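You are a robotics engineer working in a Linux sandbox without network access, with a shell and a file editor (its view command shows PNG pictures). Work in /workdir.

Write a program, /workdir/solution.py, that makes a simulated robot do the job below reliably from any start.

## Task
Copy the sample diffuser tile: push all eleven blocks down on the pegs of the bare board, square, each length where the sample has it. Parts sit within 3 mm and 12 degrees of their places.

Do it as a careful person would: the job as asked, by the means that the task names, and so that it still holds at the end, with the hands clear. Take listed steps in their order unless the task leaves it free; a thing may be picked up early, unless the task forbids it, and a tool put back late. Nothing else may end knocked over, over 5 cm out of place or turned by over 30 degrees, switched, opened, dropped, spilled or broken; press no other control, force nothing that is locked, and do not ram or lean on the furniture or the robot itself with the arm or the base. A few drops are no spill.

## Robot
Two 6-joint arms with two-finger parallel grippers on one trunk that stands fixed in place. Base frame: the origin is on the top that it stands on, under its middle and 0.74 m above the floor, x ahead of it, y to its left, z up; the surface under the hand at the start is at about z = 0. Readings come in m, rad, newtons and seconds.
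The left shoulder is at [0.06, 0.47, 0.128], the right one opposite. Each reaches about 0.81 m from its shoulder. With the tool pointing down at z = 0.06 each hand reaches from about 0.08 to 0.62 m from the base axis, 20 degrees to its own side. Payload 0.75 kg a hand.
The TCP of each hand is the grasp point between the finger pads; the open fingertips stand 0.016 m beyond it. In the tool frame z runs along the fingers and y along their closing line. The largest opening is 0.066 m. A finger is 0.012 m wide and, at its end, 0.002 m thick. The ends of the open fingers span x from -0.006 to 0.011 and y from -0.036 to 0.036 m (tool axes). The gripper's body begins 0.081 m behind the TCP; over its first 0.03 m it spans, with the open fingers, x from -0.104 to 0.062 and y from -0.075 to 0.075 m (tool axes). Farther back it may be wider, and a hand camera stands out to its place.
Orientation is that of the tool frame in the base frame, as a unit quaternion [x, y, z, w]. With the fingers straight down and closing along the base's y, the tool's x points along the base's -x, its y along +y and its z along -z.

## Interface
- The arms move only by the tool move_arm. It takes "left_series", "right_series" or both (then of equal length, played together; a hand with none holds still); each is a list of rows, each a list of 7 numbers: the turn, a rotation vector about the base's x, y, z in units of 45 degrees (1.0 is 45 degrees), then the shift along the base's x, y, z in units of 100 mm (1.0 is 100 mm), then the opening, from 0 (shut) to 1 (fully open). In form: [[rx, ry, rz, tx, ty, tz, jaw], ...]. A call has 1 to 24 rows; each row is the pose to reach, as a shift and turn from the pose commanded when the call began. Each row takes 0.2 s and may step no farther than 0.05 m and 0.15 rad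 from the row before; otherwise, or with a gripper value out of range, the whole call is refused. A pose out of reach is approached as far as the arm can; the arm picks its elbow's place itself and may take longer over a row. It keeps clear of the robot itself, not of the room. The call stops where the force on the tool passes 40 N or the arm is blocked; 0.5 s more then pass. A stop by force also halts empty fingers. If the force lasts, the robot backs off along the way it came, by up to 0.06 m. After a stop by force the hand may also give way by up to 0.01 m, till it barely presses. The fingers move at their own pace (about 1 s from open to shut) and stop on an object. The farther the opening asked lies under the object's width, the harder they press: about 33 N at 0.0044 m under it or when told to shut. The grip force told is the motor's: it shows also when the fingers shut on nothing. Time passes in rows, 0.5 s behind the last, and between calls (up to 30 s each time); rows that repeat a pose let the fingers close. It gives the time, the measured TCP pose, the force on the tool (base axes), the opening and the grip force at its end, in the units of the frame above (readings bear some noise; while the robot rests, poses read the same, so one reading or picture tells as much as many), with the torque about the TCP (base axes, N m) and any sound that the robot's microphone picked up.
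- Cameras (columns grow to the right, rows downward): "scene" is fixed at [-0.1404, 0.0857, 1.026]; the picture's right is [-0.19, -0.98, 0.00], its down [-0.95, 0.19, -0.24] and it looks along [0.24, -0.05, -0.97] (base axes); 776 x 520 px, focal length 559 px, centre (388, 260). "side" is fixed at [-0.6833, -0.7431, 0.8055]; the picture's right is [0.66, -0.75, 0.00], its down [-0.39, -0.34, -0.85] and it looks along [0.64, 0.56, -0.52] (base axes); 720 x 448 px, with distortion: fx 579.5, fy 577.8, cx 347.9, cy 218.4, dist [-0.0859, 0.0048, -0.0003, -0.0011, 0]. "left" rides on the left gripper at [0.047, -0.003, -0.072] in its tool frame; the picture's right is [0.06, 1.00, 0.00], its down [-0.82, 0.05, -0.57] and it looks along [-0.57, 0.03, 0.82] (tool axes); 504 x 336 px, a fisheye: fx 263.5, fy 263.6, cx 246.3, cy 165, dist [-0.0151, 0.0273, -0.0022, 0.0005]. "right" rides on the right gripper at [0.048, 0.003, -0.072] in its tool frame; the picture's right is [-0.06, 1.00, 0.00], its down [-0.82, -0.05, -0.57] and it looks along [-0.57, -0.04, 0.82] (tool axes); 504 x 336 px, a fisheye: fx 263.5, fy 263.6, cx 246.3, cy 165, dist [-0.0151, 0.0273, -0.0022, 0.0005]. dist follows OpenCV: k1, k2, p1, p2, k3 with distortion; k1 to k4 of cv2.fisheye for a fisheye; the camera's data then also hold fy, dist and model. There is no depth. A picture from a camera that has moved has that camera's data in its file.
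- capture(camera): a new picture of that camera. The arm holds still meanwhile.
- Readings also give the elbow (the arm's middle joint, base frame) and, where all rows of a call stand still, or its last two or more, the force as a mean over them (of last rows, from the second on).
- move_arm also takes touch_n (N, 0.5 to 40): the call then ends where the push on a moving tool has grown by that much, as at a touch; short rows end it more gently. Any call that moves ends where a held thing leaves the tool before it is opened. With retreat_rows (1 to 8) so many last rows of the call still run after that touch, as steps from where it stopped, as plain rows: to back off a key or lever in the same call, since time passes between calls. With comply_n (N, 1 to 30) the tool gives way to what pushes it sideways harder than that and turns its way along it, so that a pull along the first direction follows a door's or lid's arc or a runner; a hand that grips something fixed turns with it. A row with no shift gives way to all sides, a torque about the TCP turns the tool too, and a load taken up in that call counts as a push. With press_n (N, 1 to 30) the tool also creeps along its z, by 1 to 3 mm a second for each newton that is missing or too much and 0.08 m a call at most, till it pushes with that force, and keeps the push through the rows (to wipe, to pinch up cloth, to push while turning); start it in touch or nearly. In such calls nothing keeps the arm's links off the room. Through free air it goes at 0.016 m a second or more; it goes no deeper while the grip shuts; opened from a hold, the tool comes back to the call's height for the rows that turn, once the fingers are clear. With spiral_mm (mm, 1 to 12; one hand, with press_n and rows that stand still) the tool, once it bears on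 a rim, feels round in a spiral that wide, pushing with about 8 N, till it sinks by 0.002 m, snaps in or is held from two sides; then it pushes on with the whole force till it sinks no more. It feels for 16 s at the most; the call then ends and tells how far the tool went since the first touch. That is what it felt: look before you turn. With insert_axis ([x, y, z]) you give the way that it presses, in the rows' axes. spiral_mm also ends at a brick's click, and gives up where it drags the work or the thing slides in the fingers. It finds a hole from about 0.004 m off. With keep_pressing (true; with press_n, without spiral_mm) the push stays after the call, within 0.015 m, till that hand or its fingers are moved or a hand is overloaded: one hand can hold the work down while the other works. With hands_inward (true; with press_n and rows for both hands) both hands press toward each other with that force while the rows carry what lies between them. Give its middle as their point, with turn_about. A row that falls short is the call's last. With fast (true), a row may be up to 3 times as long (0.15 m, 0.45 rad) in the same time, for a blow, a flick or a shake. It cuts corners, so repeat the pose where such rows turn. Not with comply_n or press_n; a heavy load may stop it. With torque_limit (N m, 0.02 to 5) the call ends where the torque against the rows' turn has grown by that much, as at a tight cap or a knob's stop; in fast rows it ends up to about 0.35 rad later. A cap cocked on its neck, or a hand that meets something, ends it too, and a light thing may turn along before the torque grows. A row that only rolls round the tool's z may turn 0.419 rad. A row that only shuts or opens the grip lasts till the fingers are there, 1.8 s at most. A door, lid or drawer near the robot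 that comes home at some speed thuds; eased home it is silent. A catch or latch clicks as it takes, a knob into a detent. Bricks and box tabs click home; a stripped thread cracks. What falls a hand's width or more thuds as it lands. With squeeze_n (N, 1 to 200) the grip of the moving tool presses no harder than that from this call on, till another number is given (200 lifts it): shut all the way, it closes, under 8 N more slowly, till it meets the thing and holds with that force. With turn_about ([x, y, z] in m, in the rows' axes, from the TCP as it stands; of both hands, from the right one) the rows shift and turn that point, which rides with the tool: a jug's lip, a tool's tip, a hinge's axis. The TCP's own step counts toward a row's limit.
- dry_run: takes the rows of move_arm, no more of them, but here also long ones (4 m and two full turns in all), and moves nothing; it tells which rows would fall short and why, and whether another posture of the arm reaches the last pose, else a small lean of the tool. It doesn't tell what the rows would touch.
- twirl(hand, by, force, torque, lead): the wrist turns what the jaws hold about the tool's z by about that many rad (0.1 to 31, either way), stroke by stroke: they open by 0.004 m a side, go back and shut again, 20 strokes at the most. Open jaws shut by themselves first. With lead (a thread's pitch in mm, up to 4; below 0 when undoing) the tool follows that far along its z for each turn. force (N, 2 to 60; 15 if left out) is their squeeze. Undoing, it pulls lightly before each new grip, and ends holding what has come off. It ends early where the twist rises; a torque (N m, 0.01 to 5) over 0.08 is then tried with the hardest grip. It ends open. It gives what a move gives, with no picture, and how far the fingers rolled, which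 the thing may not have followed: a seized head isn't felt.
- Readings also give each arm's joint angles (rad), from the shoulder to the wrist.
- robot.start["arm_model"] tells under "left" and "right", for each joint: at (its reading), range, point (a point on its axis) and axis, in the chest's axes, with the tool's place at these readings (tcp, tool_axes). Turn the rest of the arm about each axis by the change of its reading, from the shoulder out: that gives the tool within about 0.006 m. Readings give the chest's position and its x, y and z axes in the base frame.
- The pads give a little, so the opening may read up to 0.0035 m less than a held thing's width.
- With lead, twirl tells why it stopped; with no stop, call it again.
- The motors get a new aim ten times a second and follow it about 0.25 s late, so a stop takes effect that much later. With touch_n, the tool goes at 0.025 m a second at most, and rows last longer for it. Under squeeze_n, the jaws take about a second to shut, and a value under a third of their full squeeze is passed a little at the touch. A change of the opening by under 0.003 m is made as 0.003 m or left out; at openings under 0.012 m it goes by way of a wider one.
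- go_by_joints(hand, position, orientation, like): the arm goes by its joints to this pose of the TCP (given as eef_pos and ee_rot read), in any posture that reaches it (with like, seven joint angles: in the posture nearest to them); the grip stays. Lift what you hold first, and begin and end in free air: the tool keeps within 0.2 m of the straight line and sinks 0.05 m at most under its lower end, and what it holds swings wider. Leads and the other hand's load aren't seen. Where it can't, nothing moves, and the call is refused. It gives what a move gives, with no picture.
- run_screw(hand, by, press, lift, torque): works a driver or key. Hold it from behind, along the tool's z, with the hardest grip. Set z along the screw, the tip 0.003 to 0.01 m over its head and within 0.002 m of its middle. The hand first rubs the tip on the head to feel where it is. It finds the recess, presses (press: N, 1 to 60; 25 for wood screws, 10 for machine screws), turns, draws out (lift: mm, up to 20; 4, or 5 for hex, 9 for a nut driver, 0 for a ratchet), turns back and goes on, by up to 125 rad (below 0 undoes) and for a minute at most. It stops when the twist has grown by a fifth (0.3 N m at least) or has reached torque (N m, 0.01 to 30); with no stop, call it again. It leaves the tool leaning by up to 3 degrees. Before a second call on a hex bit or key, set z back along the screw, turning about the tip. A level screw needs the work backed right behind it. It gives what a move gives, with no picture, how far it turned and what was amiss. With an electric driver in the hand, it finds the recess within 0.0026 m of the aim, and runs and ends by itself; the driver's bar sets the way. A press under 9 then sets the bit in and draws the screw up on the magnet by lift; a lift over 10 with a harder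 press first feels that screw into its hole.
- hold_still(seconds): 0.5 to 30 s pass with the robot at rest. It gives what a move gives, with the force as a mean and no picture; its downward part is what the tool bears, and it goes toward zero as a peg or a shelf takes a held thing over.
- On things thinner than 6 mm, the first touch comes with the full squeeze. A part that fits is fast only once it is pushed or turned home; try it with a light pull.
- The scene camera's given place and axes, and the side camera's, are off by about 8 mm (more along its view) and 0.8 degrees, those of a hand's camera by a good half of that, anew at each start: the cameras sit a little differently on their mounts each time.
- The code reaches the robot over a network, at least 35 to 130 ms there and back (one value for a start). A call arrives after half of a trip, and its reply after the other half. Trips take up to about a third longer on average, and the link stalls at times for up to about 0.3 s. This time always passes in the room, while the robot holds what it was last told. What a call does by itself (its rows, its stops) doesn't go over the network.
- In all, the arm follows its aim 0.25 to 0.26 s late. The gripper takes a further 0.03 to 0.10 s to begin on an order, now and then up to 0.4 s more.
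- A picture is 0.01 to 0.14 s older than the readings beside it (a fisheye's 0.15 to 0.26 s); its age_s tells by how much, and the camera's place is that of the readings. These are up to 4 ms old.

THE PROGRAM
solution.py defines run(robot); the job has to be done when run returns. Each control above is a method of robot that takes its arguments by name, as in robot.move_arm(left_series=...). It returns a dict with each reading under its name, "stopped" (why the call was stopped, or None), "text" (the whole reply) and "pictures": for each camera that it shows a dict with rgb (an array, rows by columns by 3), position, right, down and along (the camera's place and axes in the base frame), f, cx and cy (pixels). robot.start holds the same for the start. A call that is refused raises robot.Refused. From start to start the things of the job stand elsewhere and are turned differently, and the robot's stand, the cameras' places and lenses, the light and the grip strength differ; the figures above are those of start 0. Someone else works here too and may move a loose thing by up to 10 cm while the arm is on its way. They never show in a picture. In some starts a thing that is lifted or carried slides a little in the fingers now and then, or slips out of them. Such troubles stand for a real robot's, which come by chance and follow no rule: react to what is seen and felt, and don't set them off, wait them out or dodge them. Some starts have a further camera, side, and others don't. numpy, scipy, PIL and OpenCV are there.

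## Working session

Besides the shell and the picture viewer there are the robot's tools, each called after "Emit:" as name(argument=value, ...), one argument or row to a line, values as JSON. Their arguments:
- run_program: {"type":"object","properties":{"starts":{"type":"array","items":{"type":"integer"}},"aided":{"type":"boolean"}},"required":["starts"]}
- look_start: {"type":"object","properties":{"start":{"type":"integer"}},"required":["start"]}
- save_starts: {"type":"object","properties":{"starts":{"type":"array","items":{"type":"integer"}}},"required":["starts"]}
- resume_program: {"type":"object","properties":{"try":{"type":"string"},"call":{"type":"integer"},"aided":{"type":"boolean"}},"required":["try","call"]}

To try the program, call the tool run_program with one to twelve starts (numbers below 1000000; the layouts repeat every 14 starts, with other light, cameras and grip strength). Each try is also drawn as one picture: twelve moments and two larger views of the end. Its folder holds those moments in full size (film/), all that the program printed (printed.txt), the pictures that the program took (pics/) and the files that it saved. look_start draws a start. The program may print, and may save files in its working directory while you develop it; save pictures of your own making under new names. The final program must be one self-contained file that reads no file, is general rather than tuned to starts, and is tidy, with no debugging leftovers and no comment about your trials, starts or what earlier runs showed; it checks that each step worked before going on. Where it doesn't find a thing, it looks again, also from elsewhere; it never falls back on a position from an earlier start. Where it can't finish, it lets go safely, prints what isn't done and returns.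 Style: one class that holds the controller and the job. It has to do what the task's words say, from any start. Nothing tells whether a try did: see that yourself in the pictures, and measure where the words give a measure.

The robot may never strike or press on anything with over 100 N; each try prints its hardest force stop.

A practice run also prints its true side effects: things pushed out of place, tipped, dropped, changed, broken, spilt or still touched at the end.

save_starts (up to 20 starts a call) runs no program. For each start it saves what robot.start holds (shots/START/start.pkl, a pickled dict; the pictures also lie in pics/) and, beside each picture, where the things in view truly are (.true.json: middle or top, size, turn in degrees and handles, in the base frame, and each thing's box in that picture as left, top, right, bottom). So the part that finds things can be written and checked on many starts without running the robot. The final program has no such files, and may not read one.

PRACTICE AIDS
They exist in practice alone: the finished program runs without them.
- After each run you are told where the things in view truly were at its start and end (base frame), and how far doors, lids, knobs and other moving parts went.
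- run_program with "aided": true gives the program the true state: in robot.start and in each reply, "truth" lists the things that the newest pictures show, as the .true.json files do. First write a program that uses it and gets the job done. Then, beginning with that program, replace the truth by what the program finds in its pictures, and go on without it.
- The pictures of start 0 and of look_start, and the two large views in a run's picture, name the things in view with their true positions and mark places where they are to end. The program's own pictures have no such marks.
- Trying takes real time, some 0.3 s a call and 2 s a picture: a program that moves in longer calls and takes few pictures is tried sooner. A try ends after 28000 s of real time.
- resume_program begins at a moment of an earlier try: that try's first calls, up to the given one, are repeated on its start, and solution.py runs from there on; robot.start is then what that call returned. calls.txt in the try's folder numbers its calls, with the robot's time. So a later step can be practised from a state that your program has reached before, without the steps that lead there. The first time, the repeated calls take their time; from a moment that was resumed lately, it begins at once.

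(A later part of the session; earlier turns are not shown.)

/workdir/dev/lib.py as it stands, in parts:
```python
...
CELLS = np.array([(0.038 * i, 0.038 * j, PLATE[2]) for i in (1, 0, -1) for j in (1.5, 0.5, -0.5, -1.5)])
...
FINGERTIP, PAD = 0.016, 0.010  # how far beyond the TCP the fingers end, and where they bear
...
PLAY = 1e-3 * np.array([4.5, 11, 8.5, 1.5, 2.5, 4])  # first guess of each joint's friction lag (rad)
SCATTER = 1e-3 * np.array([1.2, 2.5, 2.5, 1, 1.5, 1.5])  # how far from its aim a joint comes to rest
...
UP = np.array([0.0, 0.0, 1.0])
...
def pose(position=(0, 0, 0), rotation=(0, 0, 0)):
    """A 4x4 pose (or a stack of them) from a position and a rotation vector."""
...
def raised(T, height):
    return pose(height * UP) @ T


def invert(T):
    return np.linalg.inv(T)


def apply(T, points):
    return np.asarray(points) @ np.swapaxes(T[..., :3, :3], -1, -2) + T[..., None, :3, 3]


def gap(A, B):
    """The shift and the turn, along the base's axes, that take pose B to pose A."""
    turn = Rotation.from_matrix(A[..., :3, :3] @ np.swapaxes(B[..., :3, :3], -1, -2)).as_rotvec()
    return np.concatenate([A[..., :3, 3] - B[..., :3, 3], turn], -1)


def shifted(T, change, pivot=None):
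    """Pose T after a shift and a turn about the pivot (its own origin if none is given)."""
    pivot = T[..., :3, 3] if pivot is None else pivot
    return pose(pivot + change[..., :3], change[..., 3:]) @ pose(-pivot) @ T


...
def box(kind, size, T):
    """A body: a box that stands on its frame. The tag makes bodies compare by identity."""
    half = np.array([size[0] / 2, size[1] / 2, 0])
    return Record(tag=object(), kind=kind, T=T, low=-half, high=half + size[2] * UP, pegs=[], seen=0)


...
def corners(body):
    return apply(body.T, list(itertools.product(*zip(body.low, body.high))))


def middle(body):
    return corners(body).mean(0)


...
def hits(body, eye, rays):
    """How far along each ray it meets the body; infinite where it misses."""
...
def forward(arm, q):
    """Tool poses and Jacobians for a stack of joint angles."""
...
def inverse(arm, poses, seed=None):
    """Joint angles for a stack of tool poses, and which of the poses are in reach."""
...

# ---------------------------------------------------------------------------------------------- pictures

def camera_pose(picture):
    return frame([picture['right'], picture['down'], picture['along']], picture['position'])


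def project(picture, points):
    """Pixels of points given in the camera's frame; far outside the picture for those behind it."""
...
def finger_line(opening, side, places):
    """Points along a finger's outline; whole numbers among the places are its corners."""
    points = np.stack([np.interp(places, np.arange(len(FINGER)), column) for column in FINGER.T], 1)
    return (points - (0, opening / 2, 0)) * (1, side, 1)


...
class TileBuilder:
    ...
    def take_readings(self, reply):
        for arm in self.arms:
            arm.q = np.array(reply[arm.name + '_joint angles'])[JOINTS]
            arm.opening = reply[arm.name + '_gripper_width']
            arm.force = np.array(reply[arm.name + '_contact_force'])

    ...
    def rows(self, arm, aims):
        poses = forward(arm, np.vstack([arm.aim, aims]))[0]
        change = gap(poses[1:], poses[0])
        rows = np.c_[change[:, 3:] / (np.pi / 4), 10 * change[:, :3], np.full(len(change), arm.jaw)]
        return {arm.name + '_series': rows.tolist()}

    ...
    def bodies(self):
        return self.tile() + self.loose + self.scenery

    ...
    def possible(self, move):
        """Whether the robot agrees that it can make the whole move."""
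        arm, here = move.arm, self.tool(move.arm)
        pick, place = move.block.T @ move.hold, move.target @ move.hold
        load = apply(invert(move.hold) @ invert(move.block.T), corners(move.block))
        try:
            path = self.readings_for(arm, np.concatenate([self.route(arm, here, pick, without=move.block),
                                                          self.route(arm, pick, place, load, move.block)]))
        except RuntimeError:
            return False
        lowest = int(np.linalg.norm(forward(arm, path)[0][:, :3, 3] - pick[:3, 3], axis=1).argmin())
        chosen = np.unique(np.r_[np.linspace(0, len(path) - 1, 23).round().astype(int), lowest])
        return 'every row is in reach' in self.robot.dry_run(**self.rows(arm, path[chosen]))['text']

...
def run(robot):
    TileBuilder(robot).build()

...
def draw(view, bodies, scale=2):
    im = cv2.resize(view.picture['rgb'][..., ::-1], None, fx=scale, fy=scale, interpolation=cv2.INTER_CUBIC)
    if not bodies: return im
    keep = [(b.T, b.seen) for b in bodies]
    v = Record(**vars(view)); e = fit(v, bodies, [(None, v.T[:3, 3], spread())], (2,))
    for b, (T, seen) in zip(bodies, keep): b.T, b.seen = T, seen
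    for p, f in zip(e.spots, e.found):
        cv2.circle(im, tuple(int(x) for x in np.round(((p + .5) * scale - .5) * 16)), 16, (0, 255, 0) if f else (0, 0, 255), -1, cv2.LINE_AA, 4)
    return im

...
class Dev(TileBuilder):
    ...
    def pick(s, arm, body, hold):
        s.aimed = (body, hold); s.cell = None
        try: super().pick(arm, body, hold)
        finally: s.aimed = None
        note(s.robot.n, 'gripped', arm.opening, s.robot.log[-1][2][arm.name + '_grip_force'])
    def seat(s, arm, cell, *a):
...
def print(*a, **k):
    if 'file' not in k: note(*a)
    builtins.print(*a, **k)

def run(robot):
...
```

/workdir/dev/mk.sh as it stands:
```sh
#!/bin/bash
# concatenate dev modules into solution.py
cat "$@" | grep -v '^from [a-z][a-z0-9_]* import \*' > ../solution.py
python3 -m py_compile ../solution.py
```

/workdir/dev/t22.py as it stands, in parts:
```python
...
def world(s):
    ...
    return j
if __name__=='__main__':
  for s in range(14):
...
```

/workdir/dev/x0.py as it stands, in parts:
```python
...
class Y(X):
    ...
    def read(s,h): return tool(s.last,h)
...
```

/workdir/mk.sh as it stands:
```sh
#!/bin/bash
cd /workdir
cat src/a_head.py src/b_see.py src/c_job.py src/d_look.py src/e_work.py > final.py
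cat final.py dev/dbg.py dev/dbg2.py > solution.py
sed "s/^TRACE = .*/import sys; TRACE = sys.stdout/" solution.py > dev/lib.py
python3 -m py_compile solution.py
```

```bash
cd /workdir; python3 - <<'EOF'
p='/workdir/dev/dbg2.py';s=open(p).read()
s=s.replace("    keep = [(b.T, b.seen) for b in bodies]\n","    bodies = [Record(**{**vars(b), 'kind': 'beige' if b.kind == 'card' else b.kind}) for b in bodies]\n")
s=s.replace("    for b, (T, seen) in zip(bodies, keep): b.T, b.seen = T, seen\n","")
open(p,'w').write(s)
EOF
./mk.sh; cat > dev/sim.py <<'EOF'
"""A rough offline stand-in for the robot: kinematics with friction, flat-shaded pictures."""
from lib import *
import t22
RGB={'beige':(205,182,140),'orange':(205,120,55),'teal':(35,110,112),'brown':(85,55,42),'card':(170,135,85)}
def rays_of(p):
    h,w=p['rgb'].shape[:2];u=(np.stack(np.meshgrid(np.arange(w),np.arange(h)),-1).reshape(-1,2)-(p['cx'],p['cy']))/(p['f'],p.get('fy',p['f']))
    r=np.linalg.norm(u,axis=1,keepdims=True)+1e-9
    if p.get('model')=='fisheye':
        a=r.copy()
        for _ in range(6): a=r/np.polyval([*p['dist'][::-1],1],a**2)
        return np.c_[u/r*np.sin(a),np.cos(a)]
    return np.c_[u,np.ones(len(u))]
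class Sim:
    class Refused(Exception): pass
    def __init__(s,n,seed=0):
        w=t22.world(n);s.w=w;s.rng=np.random.default_rng(seed);s.start=dict(w.robot.start);s.rays={}
        s.arms={a.name:a for a in w.arms};s.hook=lambda name:None
        for a in w.arms:
            a.q=a.at.copy();a.cmd=a.home.copy();a.err=s.rng.normal(0,.012,6);a.open=.066;a.held=None
        s.start['pictures']={k:s.capture(k)['pictures'][k] for k in ('scene','left','right')}
    def true(s,a): return forward(a,(a.q+a.err)[None])[0][0]
    def reply(s,stopped=None):
        r={'stopped':stopped,'text':'clock'}
        for n,a in s.arms.items():
            r.update({n+'_joint angles':np.insert(a.q.round(3),2,0).tolist(),n+'_gripper_width':a.open,n+'_contact_force':[0,0,0],n+'_grip_force':33})
        return r
    def drive(s,a,T):
        aim=inverse(a,T[None],a.q)[0][0];d=aim-a.q
        a.q=np.where(np.abs(d)>PLAY,aim-np.sign(d)*PLAY+.5*s.rng.normal(0,SCATTER),a.q)
        if a.held: a.held.T=s.true(a)@a.grip
    def go_by_joints(s,hand,position,orientation,like=None):
        a=s.arms[hand];a.cmd=pose(position,Rotation.from_quat(orientation).as_rotvec());s.drive(a,a.cmd);return s.reply()
    def dry_run(s,**k): return {'text':'every row is in reach'}
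    def hold_still(s,**k): return s.reply()
    def move_arm(s,left_series=None,right_series=None,**o):
        a=s.arms['left' if left_series else 'right'];rows=np.array(left_series or right_series);c=a.cmd;last=c
        assert len(rows)<=24
        for r in rows:
            T=shifted(c,np.r_[r[3:6]/10,r[:3]*np.pi/4]);g=gap(T,last);last=T
            if np.linalg.norm(g[:3])>.05 or np.linalg.norm(g[3:])>.15 or not 0<=r[6]<=1: raise s.Refused(str(g))
            s.drive(a,T)
        a.cmd=last;want=rows[-1,6]*.066
        if want<.03 and not a.held and a.open>.03:
            P=apply(s.true(a),[PAD*UP])[0]
            for b in s.w.loose+list(s.w.seated.values()):
                l=apply(invert(b.T),[P])[0]
                if (l>b.low).all() and (l<b.high).all():
                    a.held=b;a.grip=invert(s.true(a))@b.T
                    for k in [k for k,v in s.w.seated.items() if v is b]: del s.w.seated[k];s.w.loose.append(b)
        if a.held and want>.037: s.land(a)
        a.open=.035 if a.held else want
        if 'press_n' in o and a.held:
            b=a.held;l=apply(invert(s.w.board.T),[b.T[:3,3]])[0];k=np.linalg.norm(CELLS[:,:2]-l[:2],axis=1).argmin()
            near=np.linalg.norm(CELLS[k,:2]-l[:2])<.004
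            d=apply(s.w.board.T,CELLS)[k]-b.T[:3,3] if near else -corners(b)[:,2].min()*UP
            a.q=inverse(a,(pose(d)@s.true(a))[None],a.q+a.err)[0][0]-a.err;b.T=s.true(a)@a.grip;a.cmd=forward(a,a.q[None])[0][0]
        if s.hook(a): a.cmd=forward(a,a.q[None])[0][0];return s.reply('left the tool')
        return s.reply()
    def land(s,a):
        b=a.held;a.held=None;l=apply(invert(s.w.board.T),[b.T[:3,3]])[0];k=int(np.linalg.norm(CELLS-l,axis=1).argmin())
        if np.linalg.norm(CELLS[k]-l)<.004: s.w.seated[k]=b;s.w.loose.remove(b);return
        R=b.T[:3,:3];i=np.abs(R[2]).argmax();v=R[:,i]*np.sign(R[2,i]);b.T=shifted(b.T,np.r_[0,0,0,np.cross(v,UP)],middle(b));b.T=raised(b.T,-corners(b)[:,2].min())
    def capture(s,camera):
        p=dict(s.start['pictures'][camera])
        if camera not in s.rays: s.rays[camera]=rays_of(p)
        if camera=='scene': T=shifted(camera_pose(p),np.r_[.008,-.006,.008,.008,.01,.01])
        else:
            a=s.arms[camera];T=s.true(a)@a.told_mount;R=forward(a,a.q[None])[0][0]@a.told_mount
            p.update(position=R[:3,3],right=R[:3,0],down=R[:3,1],along=R[:3,2])
        rays=(s.rays[camera]@T[:3,:3].T).astype(np.float32);eye=T[:3,3];w=s.w
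        depth=np.full(len(rays),np.inf);rgb=np.full((len(rays),3),140.);unit=rays/np.linalg.norm(rays,axis=1,keepdims=True)
        pegs=[box('beige',(.0068,.0068,.012),w.board.T@pose(CELLS[c])) for c in range(12) if c!=6]
        for b in w.bodies()+pegs:
            m=middle(b)-eye;rad=np.linalg.norm(b.high-b.low)/2/np.linalg.norm(m)
            idx=np.flatnonzero(unit@m/np.linalg.norm(m)>np.sqrt(1-rad**2)-1e-3) if rad<.95 else np.arange(len(rays))
            d=hits(b,eye,rays[idx]);k=d<depth[idx];idx=idx[k];d=d[k];depth[idx]=d
            l=apply(invert(b.T),eye+rays[idx]*d[:,None]);u=(l-(b.low+b.high)/2)/(b.high-b.low);f=np.abs(u).argmax(1)
            n=b.T[:3,:3].T[f]*np.sign(u[np.arange(len(f)),f])[:,None]
            shade=(.72+.28*n[:,2]+.08*n[:,0]+.05*n[:,1])*(.7 if b in pegs else 1)*(.92 if b is w.board else 1)
            shade=shade*np.where((f==2)&(u[:,2]<0)&(np.hypot(l[:,0],l[:,1])<.004),.25,1)
            rgb[idx]=np.outer(shade,RGB[b.kind])
        im=rgb.reshape(p['rgb'].shape).astype(np.float32)
        if camera!='scene':
            for side in (1,-1): cv2.fillPoly(im,[np.int32(project(p,apply(invert(a.told_mount),finger_line(a.open,side,np.arange(0,8.1,.25))))*16)],(25,25,25),cv2.LINE_8,4)
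        p['rgb']=np.clip(cv2.GaussianBlur(im,(0,0),.8)+s.rng.normal(0,1.5,im.shape),0,255).astype(np.uint8)
        return {'pictures':{camera:p},'text':'clock'}
if __name__=='__main__':
    import sys,os
    s=Sim(int(sys.argv[1]));os.makedirs('../tmp/sim',exist_ok=True);os.chdir('../tmp/sim');run(s)
    builtins.print('seated',{k:b.kind for k,b in s.w.seated.items()})
EOF
cd dev; time python3 sim.py 0 > ../tmp/sim.txt; head -50 ../tmp/sim.txt; tail -5 ../tmp/sim.txt
```

```text
5 stock [('be', 130, 210, 15), ('or', 22, 182, 27), ('be', 87, -239, 15), ('be', 240, 262, 15), ('be', 172, -331, 15), ('br', 109, -162, 52), ('or', 204, -231, 27), ('br', 27, 91, 52), ('te', 1, -239, 40), ('te', 212, 193, 40), ('te', 249, -160, 40)]
7 l m 0.96/570 E [-0.6 -5.  -1.7  0.   0.1 -0.2]  F [0 0 0] 0.5s
10 r m 0.95/636 E [-2.8 -0.6 -3.6 -0.  -0.9  0.3]  F [0 0 0] 0.5s
pattern te be br or be br - te or be te be scenery 17 mounts [array([ 0.11, -0.01, -0.16]), array([ 0.17,  0.11, -0.25])]
== move left beige [130.02 211.12] cell 1 cost 2.1 pitch 0 1.1s
14 l m 0.91/668 E [ 1.1 -3.8 -1.8 -0.1  0.  -0.3] pick err [ 0.22  2.98 66.38 -0.08 -0.07  0.36] seen 1.00 F [0 0 0] 0.3s
16 l m 0.93/583 E [ 1.2 -3.5 -1.6 -0.   0.1 -0.3] pick err [-0.15 -0.11 30.37  0.07  0.09 -0.09] seen 1.00 F [0 0 0] 0.3s
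18 l m 0.95/501 E [ 1.2 -3.4 -1.4 -0.   0.1 -0.4] pick err [-0.27  1.01  0.78 -0.02  0.05  0.01] seen 1.00 F [0 0 0] 0.3s
19 gripped 0.035 33
21 l m 0.97/251 E [-0.8 -4.7 -1.7 -0.1  0.2 -0.3] off [0.3  1.12] z 31.5 tilt 0.2 yaw -0.0 | held 0.98 foot [-1.33  0.61 25.94] F [0 0 0] 0.4s
23 l m 0.96/258 E [-0.9 -4.7 -1.6 -0.   0.1 -0.3] off [ 0.11 -0.27] z 16.9 tilt 1.1 yaw -0.1 | held 0.99 foot [-1.33  0.62 25.95] F [0 0 0] 0.4s
25 l m 0.95/264 E [-1.  -4.6 -1.5 -0.   0.  -0.3] off [-0.21 -0.92] z 8.3 tilt 0.2 yaw 0.0 | held 0.95 foot [-1.31  0.66 25.89] F [0 0 0] 0.4s
27 l m 0.94/263 E [-0.9 -4.5 -1.5 -0.1  0.1 -0.3] off [0.06 0.15] z -0.0 tilt 0.0 yaw 0.0 | held 0.97 foot [-1.33  0.63 25.94] F [0 0 0] 0.4s
30 l m 0.98/524 E [-0.7 -4.9 -1.8 -0.1  0.2 -0.3]  F [0 0 0] 0.4s
30 seated 1 seen 1.00 friction [ 1.26  0.65 -2.6   0.71 -1.57 -0.63  4.42 10.48  8.34  1.5   2.83  3.88]
== move right beige [ 172.18 -331.14] cell 4 cost 2.3 pitch 0 0.9s
34 r m 0.94/282 E [-0.2 -2.2 -0.1 -0.2 -0.9  0.5] pick err [ 0.79 -0.28 74.35  0.19 -0.24 -0.28] seen 1.00 F [0 0 0] 0.3s
36 r m 1.00/211 E [-0.5 -1.6 -0.2 -0.5 -0.8  0.6] pick err [-0.28  0.15 29.19 -0.4   0.14 -0.26] seen 1.00 F [0 0 0] 0.3s
38 r m 1.00/211 E [-0.7 -1.6 -0.5 -0.2 -0.7  0.7] pick err [ 0.22  0.02 -0.34  0.27  0.01  0.14] seen 1.00 F [0 0 0] 0.3s
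39 gripped 0.035 33
41 r m 0.98/252 E [-4.  -1.1 -3.6  0.1 -0.9  0.5] off [-0.68 -0.57] z 48.6 tilt 0.1 yaw -0.1 | held 0.99 foot [ 0.25 -0.08 25.65] F [0 0 0] 0.4s
43 r m 0.95/239 E [-4.1 -1.2 -3.7  0.1 -0.9  0.5] off [-0.09  0.14] z 32.3 tilt 0.1 yaw -0.1 | held 0.94 foot [ 0.24 -0.05 25.69] F [0 0 0] 0.3s
45 r m 0.95/229 E [-4.2 -1.1 -3.7  0.1 -0.9  0.5] off [0.18 0.57] z 26.3 tilt 0.4 yaw -0.1 | held 0.95 foot [ 0.26 -0.04 25.63] F [0 0 0] 0.3s
47 r m 0.95/236 E [-4.2 -1.3 -3.8  0.1 -1.   0.6] off [-0.29 -0.1 ] z 15.7 tilt 0.3 yaw -0.1 | held 0.94 foot [ 0.25 -0.07 25.66] F [0 0 0] 0.4s
49 r m 0.94/224 E [-4.3 -1.4 -3.8  0.2 -1.   0.6] off [-0.09  0.35] z 8.1 tilt 0.5 yaw -0.0 | held 0.96 foot [ 0.25 -0.07 25.63] F [0 0 0] 0.3s
51 r m 0.93/217 E [-4.3 -1.4 -3.9  0.1 -1.   0.6] off [-0.16  0.04] z -0.1 tilt 0.7 yaw -0.1 | held 0.96 foot [ 0.24 -0.1  25.66] F [0 0 0] 0.3s
54 r m 0.98/492 E [-4.2 -1.1 -3.8  0.1 -1.   0.5]  F [0 0 0] 0.4s
54 seated 4 seen 0.99 friction [ 0.41 -0.49  1.62  0.7   0.15  0.43  4.23 10.65  7.93  1.5   2.37  4.  ]
== move left beige [240.55 263.22] cell 11 cost 2.4 pitch 0 0.6s
58 l m 0.90/608 E [ 1.  -5.6 -1.8 -0.   0.  -0.3] pick err [-1.94 -2.72 68.85  0.08 -0.01  0.13] seen 1.00 F [0 0 0] 0.3s
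60 l m 0.89/457 E [ 0.7 -5.4 -1.6 -0.   0.1 -0.3] pick err [ 0.01 -0.11 30.59 -0.01 -0.05 -0.17] seen 1.00 F [0 0 0] 0.3s
62 l m 0.90/359 E [ 0.8 -5.3 -1.4 -0.   0.  -0.3] pick err [-0.24 -0.07  0.19  0.09  0.08  0.02] seen 1.00 F [0 0 0] 0.3s
63 gripped 0.035 33
65 l m 0.97/389 E [-1.5 -5.2 -1.6  0.   0.1 -0.3] off [-0.73 -1.44] z 51.4 tilt 0.1 yaw -0.1 | held 0.99 foot [ 0.24  0.03 26.19] F [0 0 0] 0.4s
67 l m 0.94/398 E [-1.5 -4.9 -1.5 -0.   0.1 -0.3] off [0.4  2.28] z 22.4 tilt 0.2 yaw 0.1 | held 0.99 foot [ 0.23  0.03 26.19] F [0 0 0] 0.4s
69 l m 0.95/386 E [-1.6 -4.9 -1.6 -0.   0.  -0.3] off [-0.2   0.34] z 15.0 tilt 0.4 yaw -0.0 | held 1.00 foot [ 0.24  0.03 26.18] F [0 0 0] 0.4s
71 l m 0.97/348 E [-1.6 -4.9 -1.6  0.   0.1 -0.3] off [-0.07  0.26] z 7.0 tilt 0.1 yaw 0.0 | held 1.00 foot [ 0.24  0.03 26.18] F [0 0 0] 0.3s
73 l m 0.96/319 E [-1.6 -4.9 -1.7  0.1  0.  -0.3] off [-0.02  0.09] z -0.1 tilt 0.2 yaw 0.0 | held 1.00 foot [ 0.25  0.03 26.17] F [0 0 0] 0.4s
76 l m 0.96/567 E [-1.5 -5.1 -1.7 -0.   0.  -0.3]  F [0 0 0] 0.3s
76 seated 11 seen 1.00 friction [-0.58 -1.4   1.78  0.84 -1.56 -0.61  4.25 10.7   8.45  1.5   2.62  4.1 ]
== move right beige [  87.48 -239.75] cell 9 cost 5.4 pitch 12 0.4s
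81 r m 0.98/406 E [-3.2  0.6 -0.1  0.3 -0.7  0.8] pick err [-3.81  1.17 69.21 -0.14  0.06  0.14] seen 0.95 F [0 0 0] 0.3s
83 r m 0.99/391 E [-3.5  0.6 -0.3  0.3 -0.6  0.9] pick err [-0.2   0.78 30.26  0.12  0.01 -0.09] seen 1.00 F [0 0 0] 0.3s
85 r m 0.99/389 E [-3.8  0.5 -0.6  0.3 -0.5  1.1] pick err [ 0.15 -0.44 -0.6  -0.07  0.02 -0.08] seen 0.99 F [0 0 0] 0.3s
86 gripped 0.035 33
89 r m 0.98/595 E [-3.6 -1.5 -4.2  0.1 -1.   0.5] off [0.44 0.55] z 51.2 tilt 0.1 yaw 0.1 | held 0.92 foot [-3.22 -0.46 25.  ] F [0 0 0] 0.4s
91 r m 0.98/590 E [-3.5 -1.6 -4.2  0.1 -1.   0.5] off [ 0.11 -0.24] z 31.8 tilt 0.3 yaw 0.1 | held 0.96 foot [-3.15 -0.35 24.64] F [0 0 0] 0.4s
93 r m 0.98/607 E [-3.5 -1.6 -4.2  0.1 -0.9  0.6] off [-0.16 -0.29] z 23.9 tilt 0.6 yaw 0.0 | held 0.97 foot [-3.21 -0.46 24.98] F [0 0 0] 0.3s
95 r m 0.98/603 E [-3.5 -1.7 -4.2  0.1 -0.9  0.6] off [ 0.04 -0.19] z 14.4 tilt 1.2 yaw -0.1 | held 0.97 foot [-3.25 -0.46 25.06] F [0 0 0] 0.4s
97 r m 0.98/597 E [-3.5 -1.7 -4.2  0.1 -0.9  0.6] off [-0.19  0.05] z 6.5 tilt 0.6 yaw 0.0 | held 0.97 foot [-3.25 -0.45 25.06] F [0 0 0] 0.3s
318 l m 0.76/387 E [-1.9 -7.6 -1.5  1.1 -0.4 -0.7] off [0.57 1.06] z 6.7 tilt 0.8 yaw -0.2 | held 0.92 foot [ -0.26  -0.69 100.74] F [0 0 0] 0.3s
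320 l m 0.76/373 E [-1.8 -7.5 -1.5  1.1 -0.4 -0.7] off [-0.25 -0.12] z 0.1 tilt 0.8 yaw -0.2 | held 0.94 foot [ -0.33  -0.57 100.76] F [0 0 0] 0.3s
323 l m 0.87/569 E [-2.2 -8.6 -1.4  1.2 -0.6 -0.6]  F [0 0 0] 0.3s
323 seated 5 seen 0.96 friction [ 0.22 -0.76 -0.17 -0.96 -0.66  0.1   4.25 10.68  7.99  1.36  2.46  3.87]
seated {1: 'beige', 4: 'beige', 11: 'beige', 9: 'beige', 3: 'orange', 8: 'orange', 10: 'teal', 0: 'teal', 7: 'teal', 2: 'brown', 5: 'brown'}
real	0m41.577s
user	1m10.806s
sys	0m0.375s
```

Emit:
run_program(
  starts=[14],
  aided=true,
)

```text
start 14: the program ran to its end; ended at 220 s after 194 calls; force stops 0; side effects: none; picture: runs/014_start14/film.png
truly, at the start (base frame, m): pegged diffuser board middle [0.162, -0.006, 0.015], turned -65.0 degrees; medium diffuser block middle [0.02, 0.186, 0.028], turned -102.0 degrees; short diffuser block middle [0.089, -0.236, 0.015], turned -75.0 degrees; long diffuser block middle [0.25, -0.155, 0.04], turned -76.0 degrees; short diffuser block middle [0.128, 0.216, 0.015], turned -99.0 degrees; short diffuser block middle [0.175, -0.326, 0.015], turned -75.0 degrees; extra long diffuser block middle [0.026, 0.094, 0.053], turned -103.0 degrees; long diffuser block middle [0.211, 0.199, 0.04], turned -89.0 degrees; long diffuser block middle [0.003, -0.237, 0.04], turned -72.0 degrees; short diffuser block middle [0.238, 0.269, 0.015], turned -118.0 degrees; extra long diffuser block middle [0.111, -0.159, 0.053], turned -73.0 degrees; medium diffuser block middle [0.206, -0.226, 0.028], turned -109.0 degrees; sample diffuser tile middle [0.391, -0.04, 0.062], turned -83.0 degrees; sample sign middle [0.441, -0.312, 0.107], turned -100.0 degrees; offcuts carton middle [0.5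, 0.408, 0.06], turned -86.0 degrees
truly, at the end (base frame, m): pegged diffuser board middle [0.163, -0.003, 0.015], turned -64.0 degrees; medium diffuser block middle [0.02, 0.186, 0.028], turned -102.0 degrees; short diffuser block middle [0.138, 0.048, 0.033], turned -65.0 degrees; long diffuser block middle [0.25, -0.155, 0.04], turned -76.0 degrees; short diffuser block middle [0.188, 0.03, 0.033], turned -65.0 degrees; short diffuser block middle [0.12, -0.002, 0.033], turned -154.0 degrees; extra long diffuser block middle [0.026, 0.094, 0.053], turned -103.0 degrees; long diffuser block middle [0.211, 0.199, 0.04], turned -89.0 degrees; long diffuser block middle [0.003, -0.237, 0.04], turned -72.0 degrees; short diffuser block middle [0.153, -0.071, 0.033], turned -63.0 degrees; extra long diffuser block middle [0.111, -0.159, 0.053], turned -73.0 degrees; medium diffuser block middle [0.206, -0.226, 0.028], turned -109.0 degrees; sample diffuser tile middle [0.391, -0.04, 0.062], turned -83.0 degrees; offcuts carton middle [0.5, 0.408, 0.06], turned -86.0 degrees
Trouble: no beige block can be brought to its place
Trouble: no beige block can be brought to its place
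le "solution.py", line 682, in follow
    if not self.play(arm, np.array(aims + aims[-1:])):
           ~~~~~~~~~^^^^^^^^^^^^^^^^^^^^^^^^^^^^^^^^^
  File "solution.py", line 649, in play
    reply = self.robot.move_arm(**self.rows(arm, aims[first:first + 24]), **options)
  File "solution.py", line 1119, in call
    rep = getattr(s.r, name)(**kw)
           ~~~~~~~~~~~~^^
Refused: row 1 steps farther than a row can; nothing moved
```

```bash
cd /workdir; grep -v '^  File\|^    ' runs/014_start14/trace.txt | cut -c1-230 | head -120
```

```text
5 stock [('br', 119, -151, 52), ('be', 142, 222, 15), ('or', 215, -219, 27), ('be', 182, -318, 15), ('te', 223, 204, 40), ('te', 258, -149, 40), ('te', 11, -227, 40), ('be', 97, -228, 15), ('be', 252, 275, 15), ('or', 33, 194, 27)
7 l m 0.96/494 E [10.8 12.5  6.8  0.5  2.5 -0.4]  F [-1.  4. -1.] 0.2s
10 r m 0.92/588 E [14.3  3.8 -1.4 -3.  -3.7  1.5]  F [-1. -4. -1.] 0.4s
pattern te be br or be br - te or be te be scenery 17 mounts [array([-0.22, -0.79, -2.2 ]), array([-2.1 , -0.63, -1.13])]
11 dry_run ['left hand would fall short: row 22, 23 (row 22: the arm would meet the other arm; short by 0.048 m and 0.14 rad; no clear posture reaches the last pose from here; it does with the tool turned by [-0.105, 0.244, -0.017
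12 dry_run ['left hand would fall short: row 19, 20, 21, 22, 23 (row 19: the arm would meet the other arm; short by 0.016 m and 0.017 rad; no clear posture reaches the last pose from here; it does with the tool turned by [-0.105, 
13 dry_run ['left hand would fall short: row 22, 23 (row 22: the arm would meet the other arm; short by 0.02 m and 0.07 rad; no clear posture reaches the last pose from here; it does with the tool turned by [-0.105, 0.244, -0.017]
14 dry_run ['left hand would fall short: row 18, 19, 20, 21, 22, 23 (row 18: the arm would meet the other arm; short by 0.021 m and 0.052 rad; no clear posture reaches the last pose from here; it does with the tool turned by [-0.1
15 dry_run ['left hand would fall short: row 20, 21, 22, 23 (row 20: the arm would meet the other arm; short by 0.01 m and 0.052 rad; no clear posture reaches the last pose from here; it does with the tool turned by [-0.105, 0.244
16 dry_run ['left hand would fall short: row 22, 23 (row 22: the arm would meet the other arm; short by 0.017 m and 0.105 rad; no clear posture reaches the last pose from here; it does with the tool turned by [-0.105, 0.244, -0.01
17 dry_run ['left hand would fall short: row 22, 23 (row 22: the arm would meet the other arm; short by 0.028 m and 0.105 rad; no clear posture reaches the last pose from here; it does with the tool turned by [-0.105, 0.244, -0.01
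18 dry_run ["right hand would fall short: row 9, 10 (row 9: the arm would meet the robot's body; short by 0.012 m and 0.0 rad; another posture of the arm reaches the last pose)"]
19 dry_run ['left hand would fall short: row 23 (row 23: the arm would meet the other arm; short by 0.041 m and 0.105 rad; no clear posture reaches the last pose from here; it does with the tool turned by [-0.105, 0.244, -0.017] r
20 dry_run ['left hand would fall short: row 20, 21, 22, 23 (row 20: the arm would meet the other arm; short by 0.053 m and 0.122 rad; no clear posture reaches the last pose from here; it does with the tool turned by [-0.105, -0.2
21 dry_run ['left hand would fall short: row 19, 20, 21, 22, 23 (row 19: the arm would meet the other arm; short by 0.004 m and 0.017 rad; no clear posture reaches the last pose from here; it does with the tool turned by [-0.105, 
22 dry_run ['left hand would fall short: row 22, 23 (row 22: the arm would meet the other arm; short by 0.018 m and 0.105 rad; no clear posture reaches the last pose from here; it does with the tool turned by [0.244, -0.105, 0.017
Trouble: no beige block can be brought to its place
24 stock [('br', 119, -152, 52), ('be', 142, 224, 15), ('or', 215, -220, 27), ('be', 181, -320, 15), ('te', 224, 206, 40), ('te', 259, -150, 40), ('te', 10, -229, 40), ('be', 97, -229, 15), ('be', 252, 276, 15), ('or', 33, 195, 28
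== move left beige [141.61 224.  ] cell 1 cost 2.1 pitch 0 1.0s
27 l m 0.94/699 E [15.7 15.5  1.9  0.5  2.1  0.9] pick err [ 9.86  5.74 69.32 -1.34 -0.39  0.3 ] seen 1.00 F [-0.  2. -0.] 0.1s
29 l m 0.98/577 E [16.  16.4  3.4  0.6  1.9  1.2] pick err [-2.04  0.73 30.4   0.04 -0.54 -0.46] seen 0.99 F [ 1. -0.  1.] 0.1s
31 l m 0.98/492 E [16.1 16.1  2.6  0.8  1.7  1.4] pick err [-0.67  1.22 -0.8   0.13 -0.01  0.29] seen 0.98 F [ 0. -1.  1.] 0.1s
32 gripped 0.0354 33.1
34 l m 0.97/264 E [13.8 14.7  3.4  0.6  2.3  0.6] off [-4.32  0.93] z 27.0 tilt 0.6 yaw 0.2 | held 0.80 foot [-1.41  0.21 24.17] F [-1.  4. -0.] 0.2s
36 l m 0.98/259 E [13.8 14.5  3.6  0.6  2.2  0.7] off [-0.89 -3.54] z 19.6 tilt 0.4 yaw -0.4 | held 0.91 foot [-1.43  0.03 24.28] F [-1.  2. -0.] 0.1s
38 l m 0.98/256 E [14.1 14.3  3.6  0.5  2.1  0.7] off [ 0.28 -3.12] z 18.7 tilt 0.8 yaw 0.2 | held 0.86 foot [-1.42  0.03 24.26] F [-1.  3. -1.] 0.1s
40 l m 0.97/258 E [13.7 14.1  3.5  0.6  2.4  0.8] off [-0.45  3.01] z 11.8 tilt 0.8 yaw 0.2 | held 0.95 foot [-1.42  0.08 24.29] F [ 2. -4.  0.] 0.1s
42 l m 0.98/263 E [13.8 14.4  3.   0.6  2.3  0.8] off [-0.08 -0.8 ] z 17.5 tilt 1.1 yaw 0.1 | held 0.94 foot [-1.4   0.08 24.26] F [ 0. -4. -1.] 0.1s
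44 l m 0.98/260 E [13.9 14.7  3.2  0.6  2.3  0.8] off [ 0.77 -0.16] z 17.0 tilt 1.0 yaw 0.0 | held 0.95 foot [-1.44  0.06 24.29] F [-0. -0.  1.] 0.1s
46 l m 0.98/263 E [14.1 14.6  3.   0.6  2.3  0.8] off [ 0.68 -1.37] z 10.7 tilt 1.0 yaw -0.0 | held 0.96 foot [-1.43  0.05 24.29] F [-1. -1.  6.] 0.1s
48 l m 0.97/261 E [13.8 14.7  3.   0.6  2.3  0.8] off [0.18 1.68] z 14.0 tilt 0.5 yaw 0.0 | held 0.92 foot [-1.45  0.07 24.31] F [-0. -0. -2.] 0.1s
50 l m 0.97/263 E [13.6 15.3  2.8  0.8  2.3  0.8] off [-0.01  0.22] z 14.7 tilt 0.8 yaw 0.0 | held 0.96 foot [-1.43  0.03 24.3 ] F [ 0. -1. -1.] 0.1s
51 move_arm ['the left tool went since the first touch: [0.0031, 0.0004, -0.0013]']
52 l m 0.97/275 E [11.3 15.5  2.7  0.6  2.2  0.9] off [-0.75 -4.5 ] z 11.7 tilt 2.8 yaw 0.6 | held 0.98 foot [-0.01  0.04 23.41] F [0. 3. 9.] 0.1s
54 l m 0.96/294 E [11.9 15.5  2.3  0.6  2.2  0.8] off [-3.45  0.44] z 16.8 tilt 1.0 yaw 0.2 | held 0.91 foot [ 0.    0.16 23.34] F [ 0. -3. -1.] 0.1s
56 l m 0.96/285 E [11.8 15.5  2.3  0.7  2.2  0.8] off [-0.23  0.29] z 16.1 tilt 1.0 yaw -0.1 | held 0.94 foot [-0.02 -0.07 23.46] F [ 1. -1.  0.] 0.1s
58 l m 0.96/293 E [12.2 15.6  2.3  0.7  2.1  0.9] off [-0.95 -4.09] z 11.7 tilt 1.7 yaw 0.5 | held 0.94 foot [ 0.17 -0.04 23.7 ] F [0. 0. 5.] 0.2s
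60 l m 0.92/315 E [12.3 15.5  1.6  0.7  2.1  0.9] off [0.46 0.73] z 16.0 tilt 0.6 yaw -0.3 | held 0.90 foot [ 0.2  -0.16 23.66] F [ 1. -4. -0.] 0.1s
62 l m 0.92/321 E [12.5 15.5  1.6  0.7  2.1  0.9] off [ 0.1 -1.3] z 11.1 tilt 0.5 yaw 0.2 | held 0.88 foot [ 0.31 -0.07 23.55] F [0. 2. 5.] 0.1s
64 l m 0.92/314 E [12.4 15.6  1.6  0.7  2.1  0.9] off [-0.15 -0.8 ] z 17.0 tilt 0.9 yaw 0.3 | held 0.92 foot [ 0.26 -0.03 23.6 ] F [ 0. -1. -1.] 0.1s
66 l m 0.91/323 E [12.4 15.4  1.4  0.7  2.1  0.9] off [ 0.13 -3.1 ] z 12.1 tilt 0.9 yaw 0.1 | held 0.95 foot [ 0.32 -0.03 23.49] F [-0.  3.  6.] 0.1s
67 STOPPED stopped in row 10 (left hand): it sank and bears again, or is held from two sides; the commanded pose is now the measured one
67 move_arm ['the left tool went since the first touch: [-0.0009, 0.0017, -0.0131]']
68 l m 0.88/325 E [13.3 16.2  1.2  0.8  2.   0.5] off [ 0.3  -1.01] z -0.3 tilt 0.7 yaw -0.6 | held 0.86 foot [ 0.78 -0.07 22.56] F [ 0. -1.  0.] 0.2s
71 l m 0.88/508 E [12.8 15.9  1.4  0.6  2.2  0.4]  F [ 0.  0. -3.] 0.1s
71 seated 1 seen 0.88 friction [  7.43 -14.96   0.65  -7.31  -4.43   4.54   3.79  12.49   8.53   0.83   0.84   2.26]
== move left beige [253.17 277.18] cell 11 cost 2.3 pitch 0 0.8s
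74 l m 0.93/574 E [16.2 11.4  2.  -0.4  2.   0.8] pick err [11.09 -7.76 79.76 -0.86  0.23  0.28] seen 0.99 F [ 1. -2.  0.] 0.1s
76 l m 0.96/444 E [15.1 13.   1.5 -0.4  1.9  1.1] pick err [-2.27  4.74 29.64 -0.07  0.12 -0.79] seen 0.99 F [ 0. -0.  1.] 0.1s
78 l m 0.97/458 E [15.  12.9  1.1 -0.4  1.9  1. ] pick err [-0.54  2.66 29.53  0.03  0.15 -0.54] seen 0.99 F [-1.  2.  0.] 0.1s
80 l m 0.97/360 E [14.6 12.6  2.2 -0.1  1.5  1.2] pick err [-1.41  2.35  1.56  0.05 -0.47 -0.06] seen 0.97 F [ 1.  0. -0.] 0.1s
82 l m 0.98/370 E [14.6 12.6  1.6 -0.   1.5  1.2] pick err [-1.3  -0.65 -0.43 -0.71 -0.4  -0.18] seen 0.99 F [ 1. -0.  1.] 0.1s
83 gripped 0.0354 33.0
85 l m 0.95/422 E [11.6 16.3  4.4  0.7  2.   0.1] off [-7.02  2.02] z 34.0 tilt 2.4 yaw 0.4 | held 0.96 foot [ 1.53 -0.03 25.19] F [-1.  5. -1.] 0.1s
87 l m 0.94/425 E [11.4 14.4  7.1  0.2  1.9  0. ] off [ 0.   -4.95] z 22.3 tilt 1.2 yaw 0.7 | held 0.96 foot [ 1.51  0.04 25.21] F [-0.  4. -2.] 0.1s
89 l m 0.94/435 E [11.5 15.2  4.5  0.7  2.   0.1] off [ 0.59 -3.27] z 19.3 tilt 0.4 yaw 0.5 | held 0.96 foot [ 1.49 -0.02 25.3 ] F [-2.  3. -0.] 0.1s
91 l m 0.93/415 E [11.3 15.2  4.4  0.7  2.   0.1] off [-0.64 -2.09] z 19.8 tilt 0.3 yaw 0.3 | held 0.96 foot [ 1.49  0.04 25.31] F [-1.  5. -1.] 0.1s
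93 l m 0.95/417 E [11.4 15.3  4.4  0.7  2.   0.1] off [-1.04 -3.51] z 19.9 tilt 0.6 yaw 0.3 | held 0.94 foot [ 1.48  0.02 25.31] F [ 0. -1.  0.] 0.1s
95 l m 0.95/415 E [11.5 15.3  4.4  0.7  2.   0.1] off [-0.99 -3.39] z 19.7 tilt 0.5 yaw 0.3 | held 0.96 foot [ 1.47  0.05 25.38] F [ 0. -1. -0.] 0.1s
97 l m 0.95/404 E [11.4 15.4  4.5  0.7  2.   0.1] off [-0.72 -2.66] z 18.4 tilt 0.4 yaw 0.3 | held 0.94 foot [ 1.47  0.04 25.34] F [ 1. -2.  1.] 0.1s
99 l m 0.94/399 E [11.5 15.4  4.4  0.7  2.   0.1] off [-0.45 -1.96] z 18.3 tilt 0.3 yaw 0.2 | held 0.96 foot [ 1.48  0.01 25.35] F [-1.  2. -0.] 0.1s
101 l m 0.93/398 E [11.5 15.4  4.3  0.7  2.   0.1] off [-0.43 -2.08] z 18.4 tilt 0.3 yaw 0.3 | held 0.95 foot [ 1.46 -0.   25.38] F [-1.  3. -0.] 0.1s
103 l m 0.94/398 E [11.5 15.   4.3  0.6  2.   0.1] off [-0.23 -1.63] z 18.5 tilt 0.2 yaw 0.4 | held 0.95 foot [ 1.46  0.03 25.35] F [-0.  4. -1.] 0.1s
105 l m 0.96/404 E [11.5 15.4  4.4  0.7  1.9  0.1] off [-0.71 -3.3 ] z 18.4 tilt 0.5 yaw 0.0 | held 0.93 foot [ 1.46  0.05 25.35] F [ 0. -5.  0.] 0.1s
107 l m 0.95/403 E [11.5 15.4  4.4  0.7  1.9  0.1] off [-0.74 -3.1 ] z 18.3 tilt 0.5 yaw -0.3 | held 0.94 foot [ 1.47 -0.04 25.38] F [-0. -3.  0.] 0.1s
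109 l m 0.93/399 E [11.4 15.6  4.3  0.8  2.   0.1] off [ 0.14 -1.97] z 19.5 tilt 0.3 yaw 0.1 | held 0.96 foot [ 1.49 -0.01 25.32] F [-0.  0. -0.] 0.1s
110 STOPPED stopped in row 10 (left hand): it sank and bears again, or is held from two sides; the commanded pose is now the measured one
110 move_arm ['the left tool went since the first touch: [-0.0043, 0.0041, -0.0126]']
111 l m 0.96/347 E [13.6 14.9  4.   0.8  2.   0.1] off [-0.45 -1.3 ] z -0.3 tilt 0.8 yaw 0.7 | held 0.97 foot [ 1.78  0.01 24.7 ] F [0. 1. 0.] 0.1s
114 l m 0.92/636 E [13.8 15.7  4.1  0.7  2.2 -0.3]  F [-0.  1. -2.] 0.1s
114 seated 11 seen 0.92 friction [ -2.09 -17.68   7.51  -1.16  -0.03  -1.2    2.93  11.08   8.18   0.47   0.49   3.4 ]
115 dry_run ["right hand would fall short: row 7, 8, 14, 15, 16, 17, 18, 19, 20, 21, 22, 23 (row 7: the arm would meet the robot's body; short by 0.028 m and 0.017 rad; no clear posture reaches the last pose from here; it does wit
116 dry_run ["right hand would fall short: row 7, 8, 9, 10, 16, 17, 18, 19, 20, 21, 22, 23, 24 (row 7: the arm would meet the robot's body; short by 0.003 m and 0.0 rad; no clear posture reaches the last pose from here; it does wi
117 dry_run ['right hand would fall short: row 17, 18, 19, 20, 21, 22, 23, 24 (row 17: the arm would meet the other arm; short by 0.011 m and 0.0 rad; no clear posture reaches the last pose from here; it does with the tool turned 
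118 dry_run ['right hand would fall short: row 18, 19, 20, 21, 22, 23, 24 (row 18: the arm would meet the other arm; short by 0.032 m and 0.105 rad; no clear posture reaches the last pose from here; it does with the tool turned by
119 dry_run ["right hand would fall short: row 7, 8, 9, 14, 15, 16, 17, 18, 19, 20, 21, 22, 23 (row 7: the arm would meet the robot's body; short by 0.007 m and 0.0 rad; no clear posture reaches the last pose from here; it does wi
120 dry_run ['right hand would fall short: row 17, 18, 19, 20, 21, 22, 23, 24 (row 17: the arm would meet the other arm; short by 0.012 m and 0.035 rad; no clear posture reaches the last pose from here; it does with the tool turne
121 dry_run ["right hand would fall short: row 5, 6, 7, 8, 9, 14, 15, 16, 17, 18, 19, 20, 21, 22, 23, 24 (row 5: the arm would meet the robot's body; short by 0.018 m and 0.105 rad; no clear posture reaches the last pose from here
122 dry_run ["right hand would fall short: row 7, 8, 9, 10, 11, 17, 18, 19, 20, 21, 22, 23, 24 (row 7: the arm would meet the robot's body; short by 0.038 m and 0.209 rad; no clear posture reaches the last pose from here; it does 
123 dry_run ["right hand would fall short: row 5, 6, 13, 14, 15, 16, 17, 18, 19, 20, 21, 22, 23, 24 (row 5: the arm would meet the robot's body; short by 0.031 m and 0.017 rad; no clear posture reaches the last pose from here)"]
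124 dry_run ['right hand would fall short: row 16, 17, 18, 19, 20, 21, 22, 23 (row 16: the arm would meet the other arm; short by 0.023 m and 0.105 rad; no clear posture reaches the last pose from here)']
125 dry_run ["right hand would fall short: row 9, 10, 11, 12, 13, 14, 18, 19, 20, 21, 22, 23 (row 9: the arm would meet the robot's body; short by 0.019 m and 0.244 rad; no clear posture reaches the last pose from here; it does wi
126 dry_run ["right hand would fall short: row 11, 12, 13, 14, 15, 17, 19, 20, 21, 22, 23 (row 11: the arm would meet the robot's body; short by 0.017 m and 0.192 rad; no clear posture reaches the last pose from here; it does with
Trouble: no beige block can be brought to its place
128 stock [('br', 119, -152, 52), ('or', 214, -220, 27), ('be', 181, -320, 15), ('te', 225, 207, 40), ('te', 259, -149, 40), ('te', 9, -229, 40), ('be', 96, -229, 15), ('or', 33, 197, 27), ('br', 37, 104, 53), ('or', 490, -455, 28
129 dry_run ["right hand would fall short: row 7, 8 (row 7: the arm would meet the robot's body; short by 0.025 m and 0.017 rad; another posture of the arm reaches the last pose)"]
130 dry_run ["right hand would fall short: row 8, 9 (row 8: the arm would meet the robot's body; short by 0.019 m and 0.017 rad; another posture of the arm reaches the last pose)"]
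131 dry_run ["right hand would fall short: row 11 (row 11: the arm would meet the robot's body; short by 0.005 m and 0.035 rad; another posture of the arm reaches the last pose)"]
== move right beige [ 180.82 -319.91] cell 9 cost 2.6 pitch 0 0.8s
134 r m 0.86/472 E [16.  -3.3  0.7 -3.7 -2.2  3.4] pick err [-5.67 -5.97 54.02  0.29 -0.22 -0.33] seen 0.56 F [ 0. -0.  1.] 0.1s
136 r m 0.98/435 E [15.6 -2.6  0.4 -3.4 -2.   4.1] pick err [ 0.77 -4.83 30.47  0.01  0.29  0.89] seen 0.99 F [-1. -0.  0.] 0.1s
138 r m 0.99/386 E [14.7 -0.6  0.3 -3.4 -1.8  4.6] pick err [ 2.45 -0.11  2.41 -0.5   0.06 -0.08] seen 0.99 F [0. 0. 2.] 0.1s
140 r m 0.99/374 E [14.5 -0.7 -0.2 -3.4 -1.7  4.7] pick err [-0.23 -0.64 -0.36 -0.24  0.25 -0.39] seen 1.00 F [-0. -1.  1.] 0.1s
141 gripped 0.0354 32.9
143 r m 0.80/584 E [14.8  3.4 -1.1 -2.4 -4.2  2.5] off [ 0.32 -6.93] z 49.6 tilt 0.5 yaw -0.3 | held 0.85 foot [-0.37 -0.25 25.13] F [-1. -4.  0.] 0.1s
145 r m 0.85/597 E [14.   3.5 -0.8 -2.2 -4.   2.8] off [ 0.68 -2.21] z 18.0 tilt 0.5 yaw -0.4 | held 0.78 foot [-0.52 -0.09 25.14] F [ 0. -0.  1.] 0.2s
147 r m 0.90/602 E [14.   3.3 -1.5 -2.3 -4.   2.8] off [-0.36  0.61] z 14.7 tilt 0.8 yaw -0.1 | held 0.85 foot [-0.47 -0.09 25.06] F [ 1. -0.  1.] 0.1s
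149 r m 0.91/603 E [13.9  3.3 -1.5 -2.3 -3.9  2.8] off [-1.3 -0.5] z 13.2 tilt 0.6 yaw 0.0 | held 0.87 foot [-0.47 -0.1  25.06] F [0. 1. 1.] 0.1s
151 r m 0.89/603 E [13.5  3.4 -1.3 -2.3 -3.8  2.8] off [0.21 0.65] z 13.0 tilt 0.8 yaw 0.1 | held 0.84 foot [-0.48 -0.14 25.03] F [0. 1. 1.] 0.1s
153 r m 0.91/605 E [13.8  3.2 -1.4 -2.3 -3.9  2.8] off [0.89 0.82] z 9.0 tilt 0.9 yaw 0.1 | held 0.89 foot [-0.5  -0.1  25.08] F [-0.  0.  1.] 0.1s
155 r m 0.91/616 E [13.4  1.5 -1.5 -2.3 -3.8  3. ] off [0.7  0.78] z -0.3 tilt 0.5 yaw -0.0 | held 0.89 foot [-0.24 -0.3  24.67] F [ 1. -7. 21.] 0.1s
158 r m 0.85/804 E [14.7  2.5 -1.7 -2.3 -4.1  2.6]  F [ 0. -1. -2.] 0.1s
158 seated 9 seen 0.91 friction [  0.06 -33.04  -9.62  -0.43  10.28  -4.41   3.23  17.89   9.18   1.63   2.71   5.21]
== move right beige [  96.11 -227.73] cell 4 cost 4.2 pitch 0 0.3s
161 r m 0.92/585 E [21.  -0.6 -0.2 -1.9 -3.6  3.2] pick err [ 1.82 -8.73 68.87  1.13 -0.38  0.41] seen 1.00 F [ 1.  2. -1.] 0.1s
163 r m 0.98/449 E [19.7 -0.7  0.1 -1.8 -3.   4. ] pick err [-0.2  -0.52 24.72 -1.25  0.37  0.25] seen 1.00 F [0. 0. 1.] 0.1s
165 r m 0.97/399 E [18.5 -0.4 -0.3 -2.2 -2.8  4.4] pick err [ 0.28  0.   -1.38 -0.53  0.05  0.28] seen 1.00 F [2. 1. 1.] 0.1s
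166 gripped 0.0354 33.6
168 r m 0.93/343 E [20.4  1.2 -1.2 -1.9 -3.8  1.8] off [ 4.07 -8.53] z 57.2 tilt 0.9 yaw -0.1 | held 0.85 foot [-0.69 -0.42 23.9 ] F [-1. -4. -0.] 0.1s
170 r m 0.93/323 E [20.5  1.6 -0.3 -1.8 -3.9  1.9] off [3.19 1.18] z 36.6 tilt 0.7 yaw -0.3 | held 0.91 foot [-0.57 -0.52 23.82] F [-0. -4. -0.] 0.1s
172 r m 0.92/334 E [20.5  1.6 -1.5 -1.9 -3.8  1.9] off [-0.55  1.4 ] z 35.6 tilt 0.8 yaw 0.4 | held 0.91 foot [-0.5  -0.5  23.81] F [-0. -3.  0.] 0.1s
174 r m 0.91/337 E [20.4  1.4 -1.2 -1.9 -3.8  1.9] off [-0.15  0.34] z 34.8 tilt 0.7 yaw 0.6 | held 0.94 foot [-0.59 -0.45 23.87] F [ 1. -2. -0.] 0.1s
176 r m 0.88/363 E [20.3  1.7 -1.3 -2.  -3.8  2.1] off [-0.83 -0.35] z 23.5 tilt 1.1 yaw 0.6 | held 0.96 foot [-0.52 -0.27 23.77] F [0. 0. 1.] 0.1s
178 r m 0.86/363 E [20.3  1.6 -1.1 -2.1 -3.9  2.2] off [-0.23 -1.38] z 14.0 tilt 1.4 yaw 0.1 | held 0.94 foot [-0.5  -0.22 23.75] F [-0. -1.  0.] 0.1s
180 r m 0.86/361 E [20.3  1.5 -1.5 -2.1 -3.9  2.2] off [-1.19 -1.24] z 11.8 tilt 1.8 yaw 0.0 | held 0.92 foot [-0.51 -0.2  23.8 ] F [-1. -3.  0.] 0.1s
182 r m 0.86/364 E [20.4  1.6 -1.4 -2.2 -3.8  2.2] off [-0.78 -0.66] z 11.8 tilt 1.6 yaw -0.0 | held 0.94 foot [-0.48 -0.23 23.75] F [ 0.  2. -1.] 0.1s
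184 r m 0.87/358 E [20.3  1.7 -1.3 -2.1 -3.9  2.1] off [-0.68 -0.87] z 13.9 tilt 1.5 yaw 0.0 | held 0.92 foot [-0.5  -0.22 23.78] F [ 0.  2. -2.] 0.1s
186 r m 0.90/355 E [20.   1.5 -1.5 -2.1 -3.8  2.2] off [0.02 1.01] z 14.7 tilt 1.0 yaw 0.0 | held 0.94 foot [-0.54 -0.29 23.79] F [ 1.  3. -2.] 0.1s
188 r m 0.86/361 E [20.4  1.3 -1.3 -2.1 -3.8  2.2] off [-0.77 -0.51] z 15.2 tilt 1.2 yaw -0.0 | held 0.93 foot [-0.49 -0.31 23.76] F [ 0.  3. -1.] 0.1s
190 r m 0.81/358 E [20.   1.5 -1.7 -2.1 -3.8  2.3] off [0.76 1.3 ] z 10.7 tilt 0.6 yaw -0.0 | held 0.95 foot [-0.51 -0.32 23.79] F [0. 3. 1.] 0.1s
```

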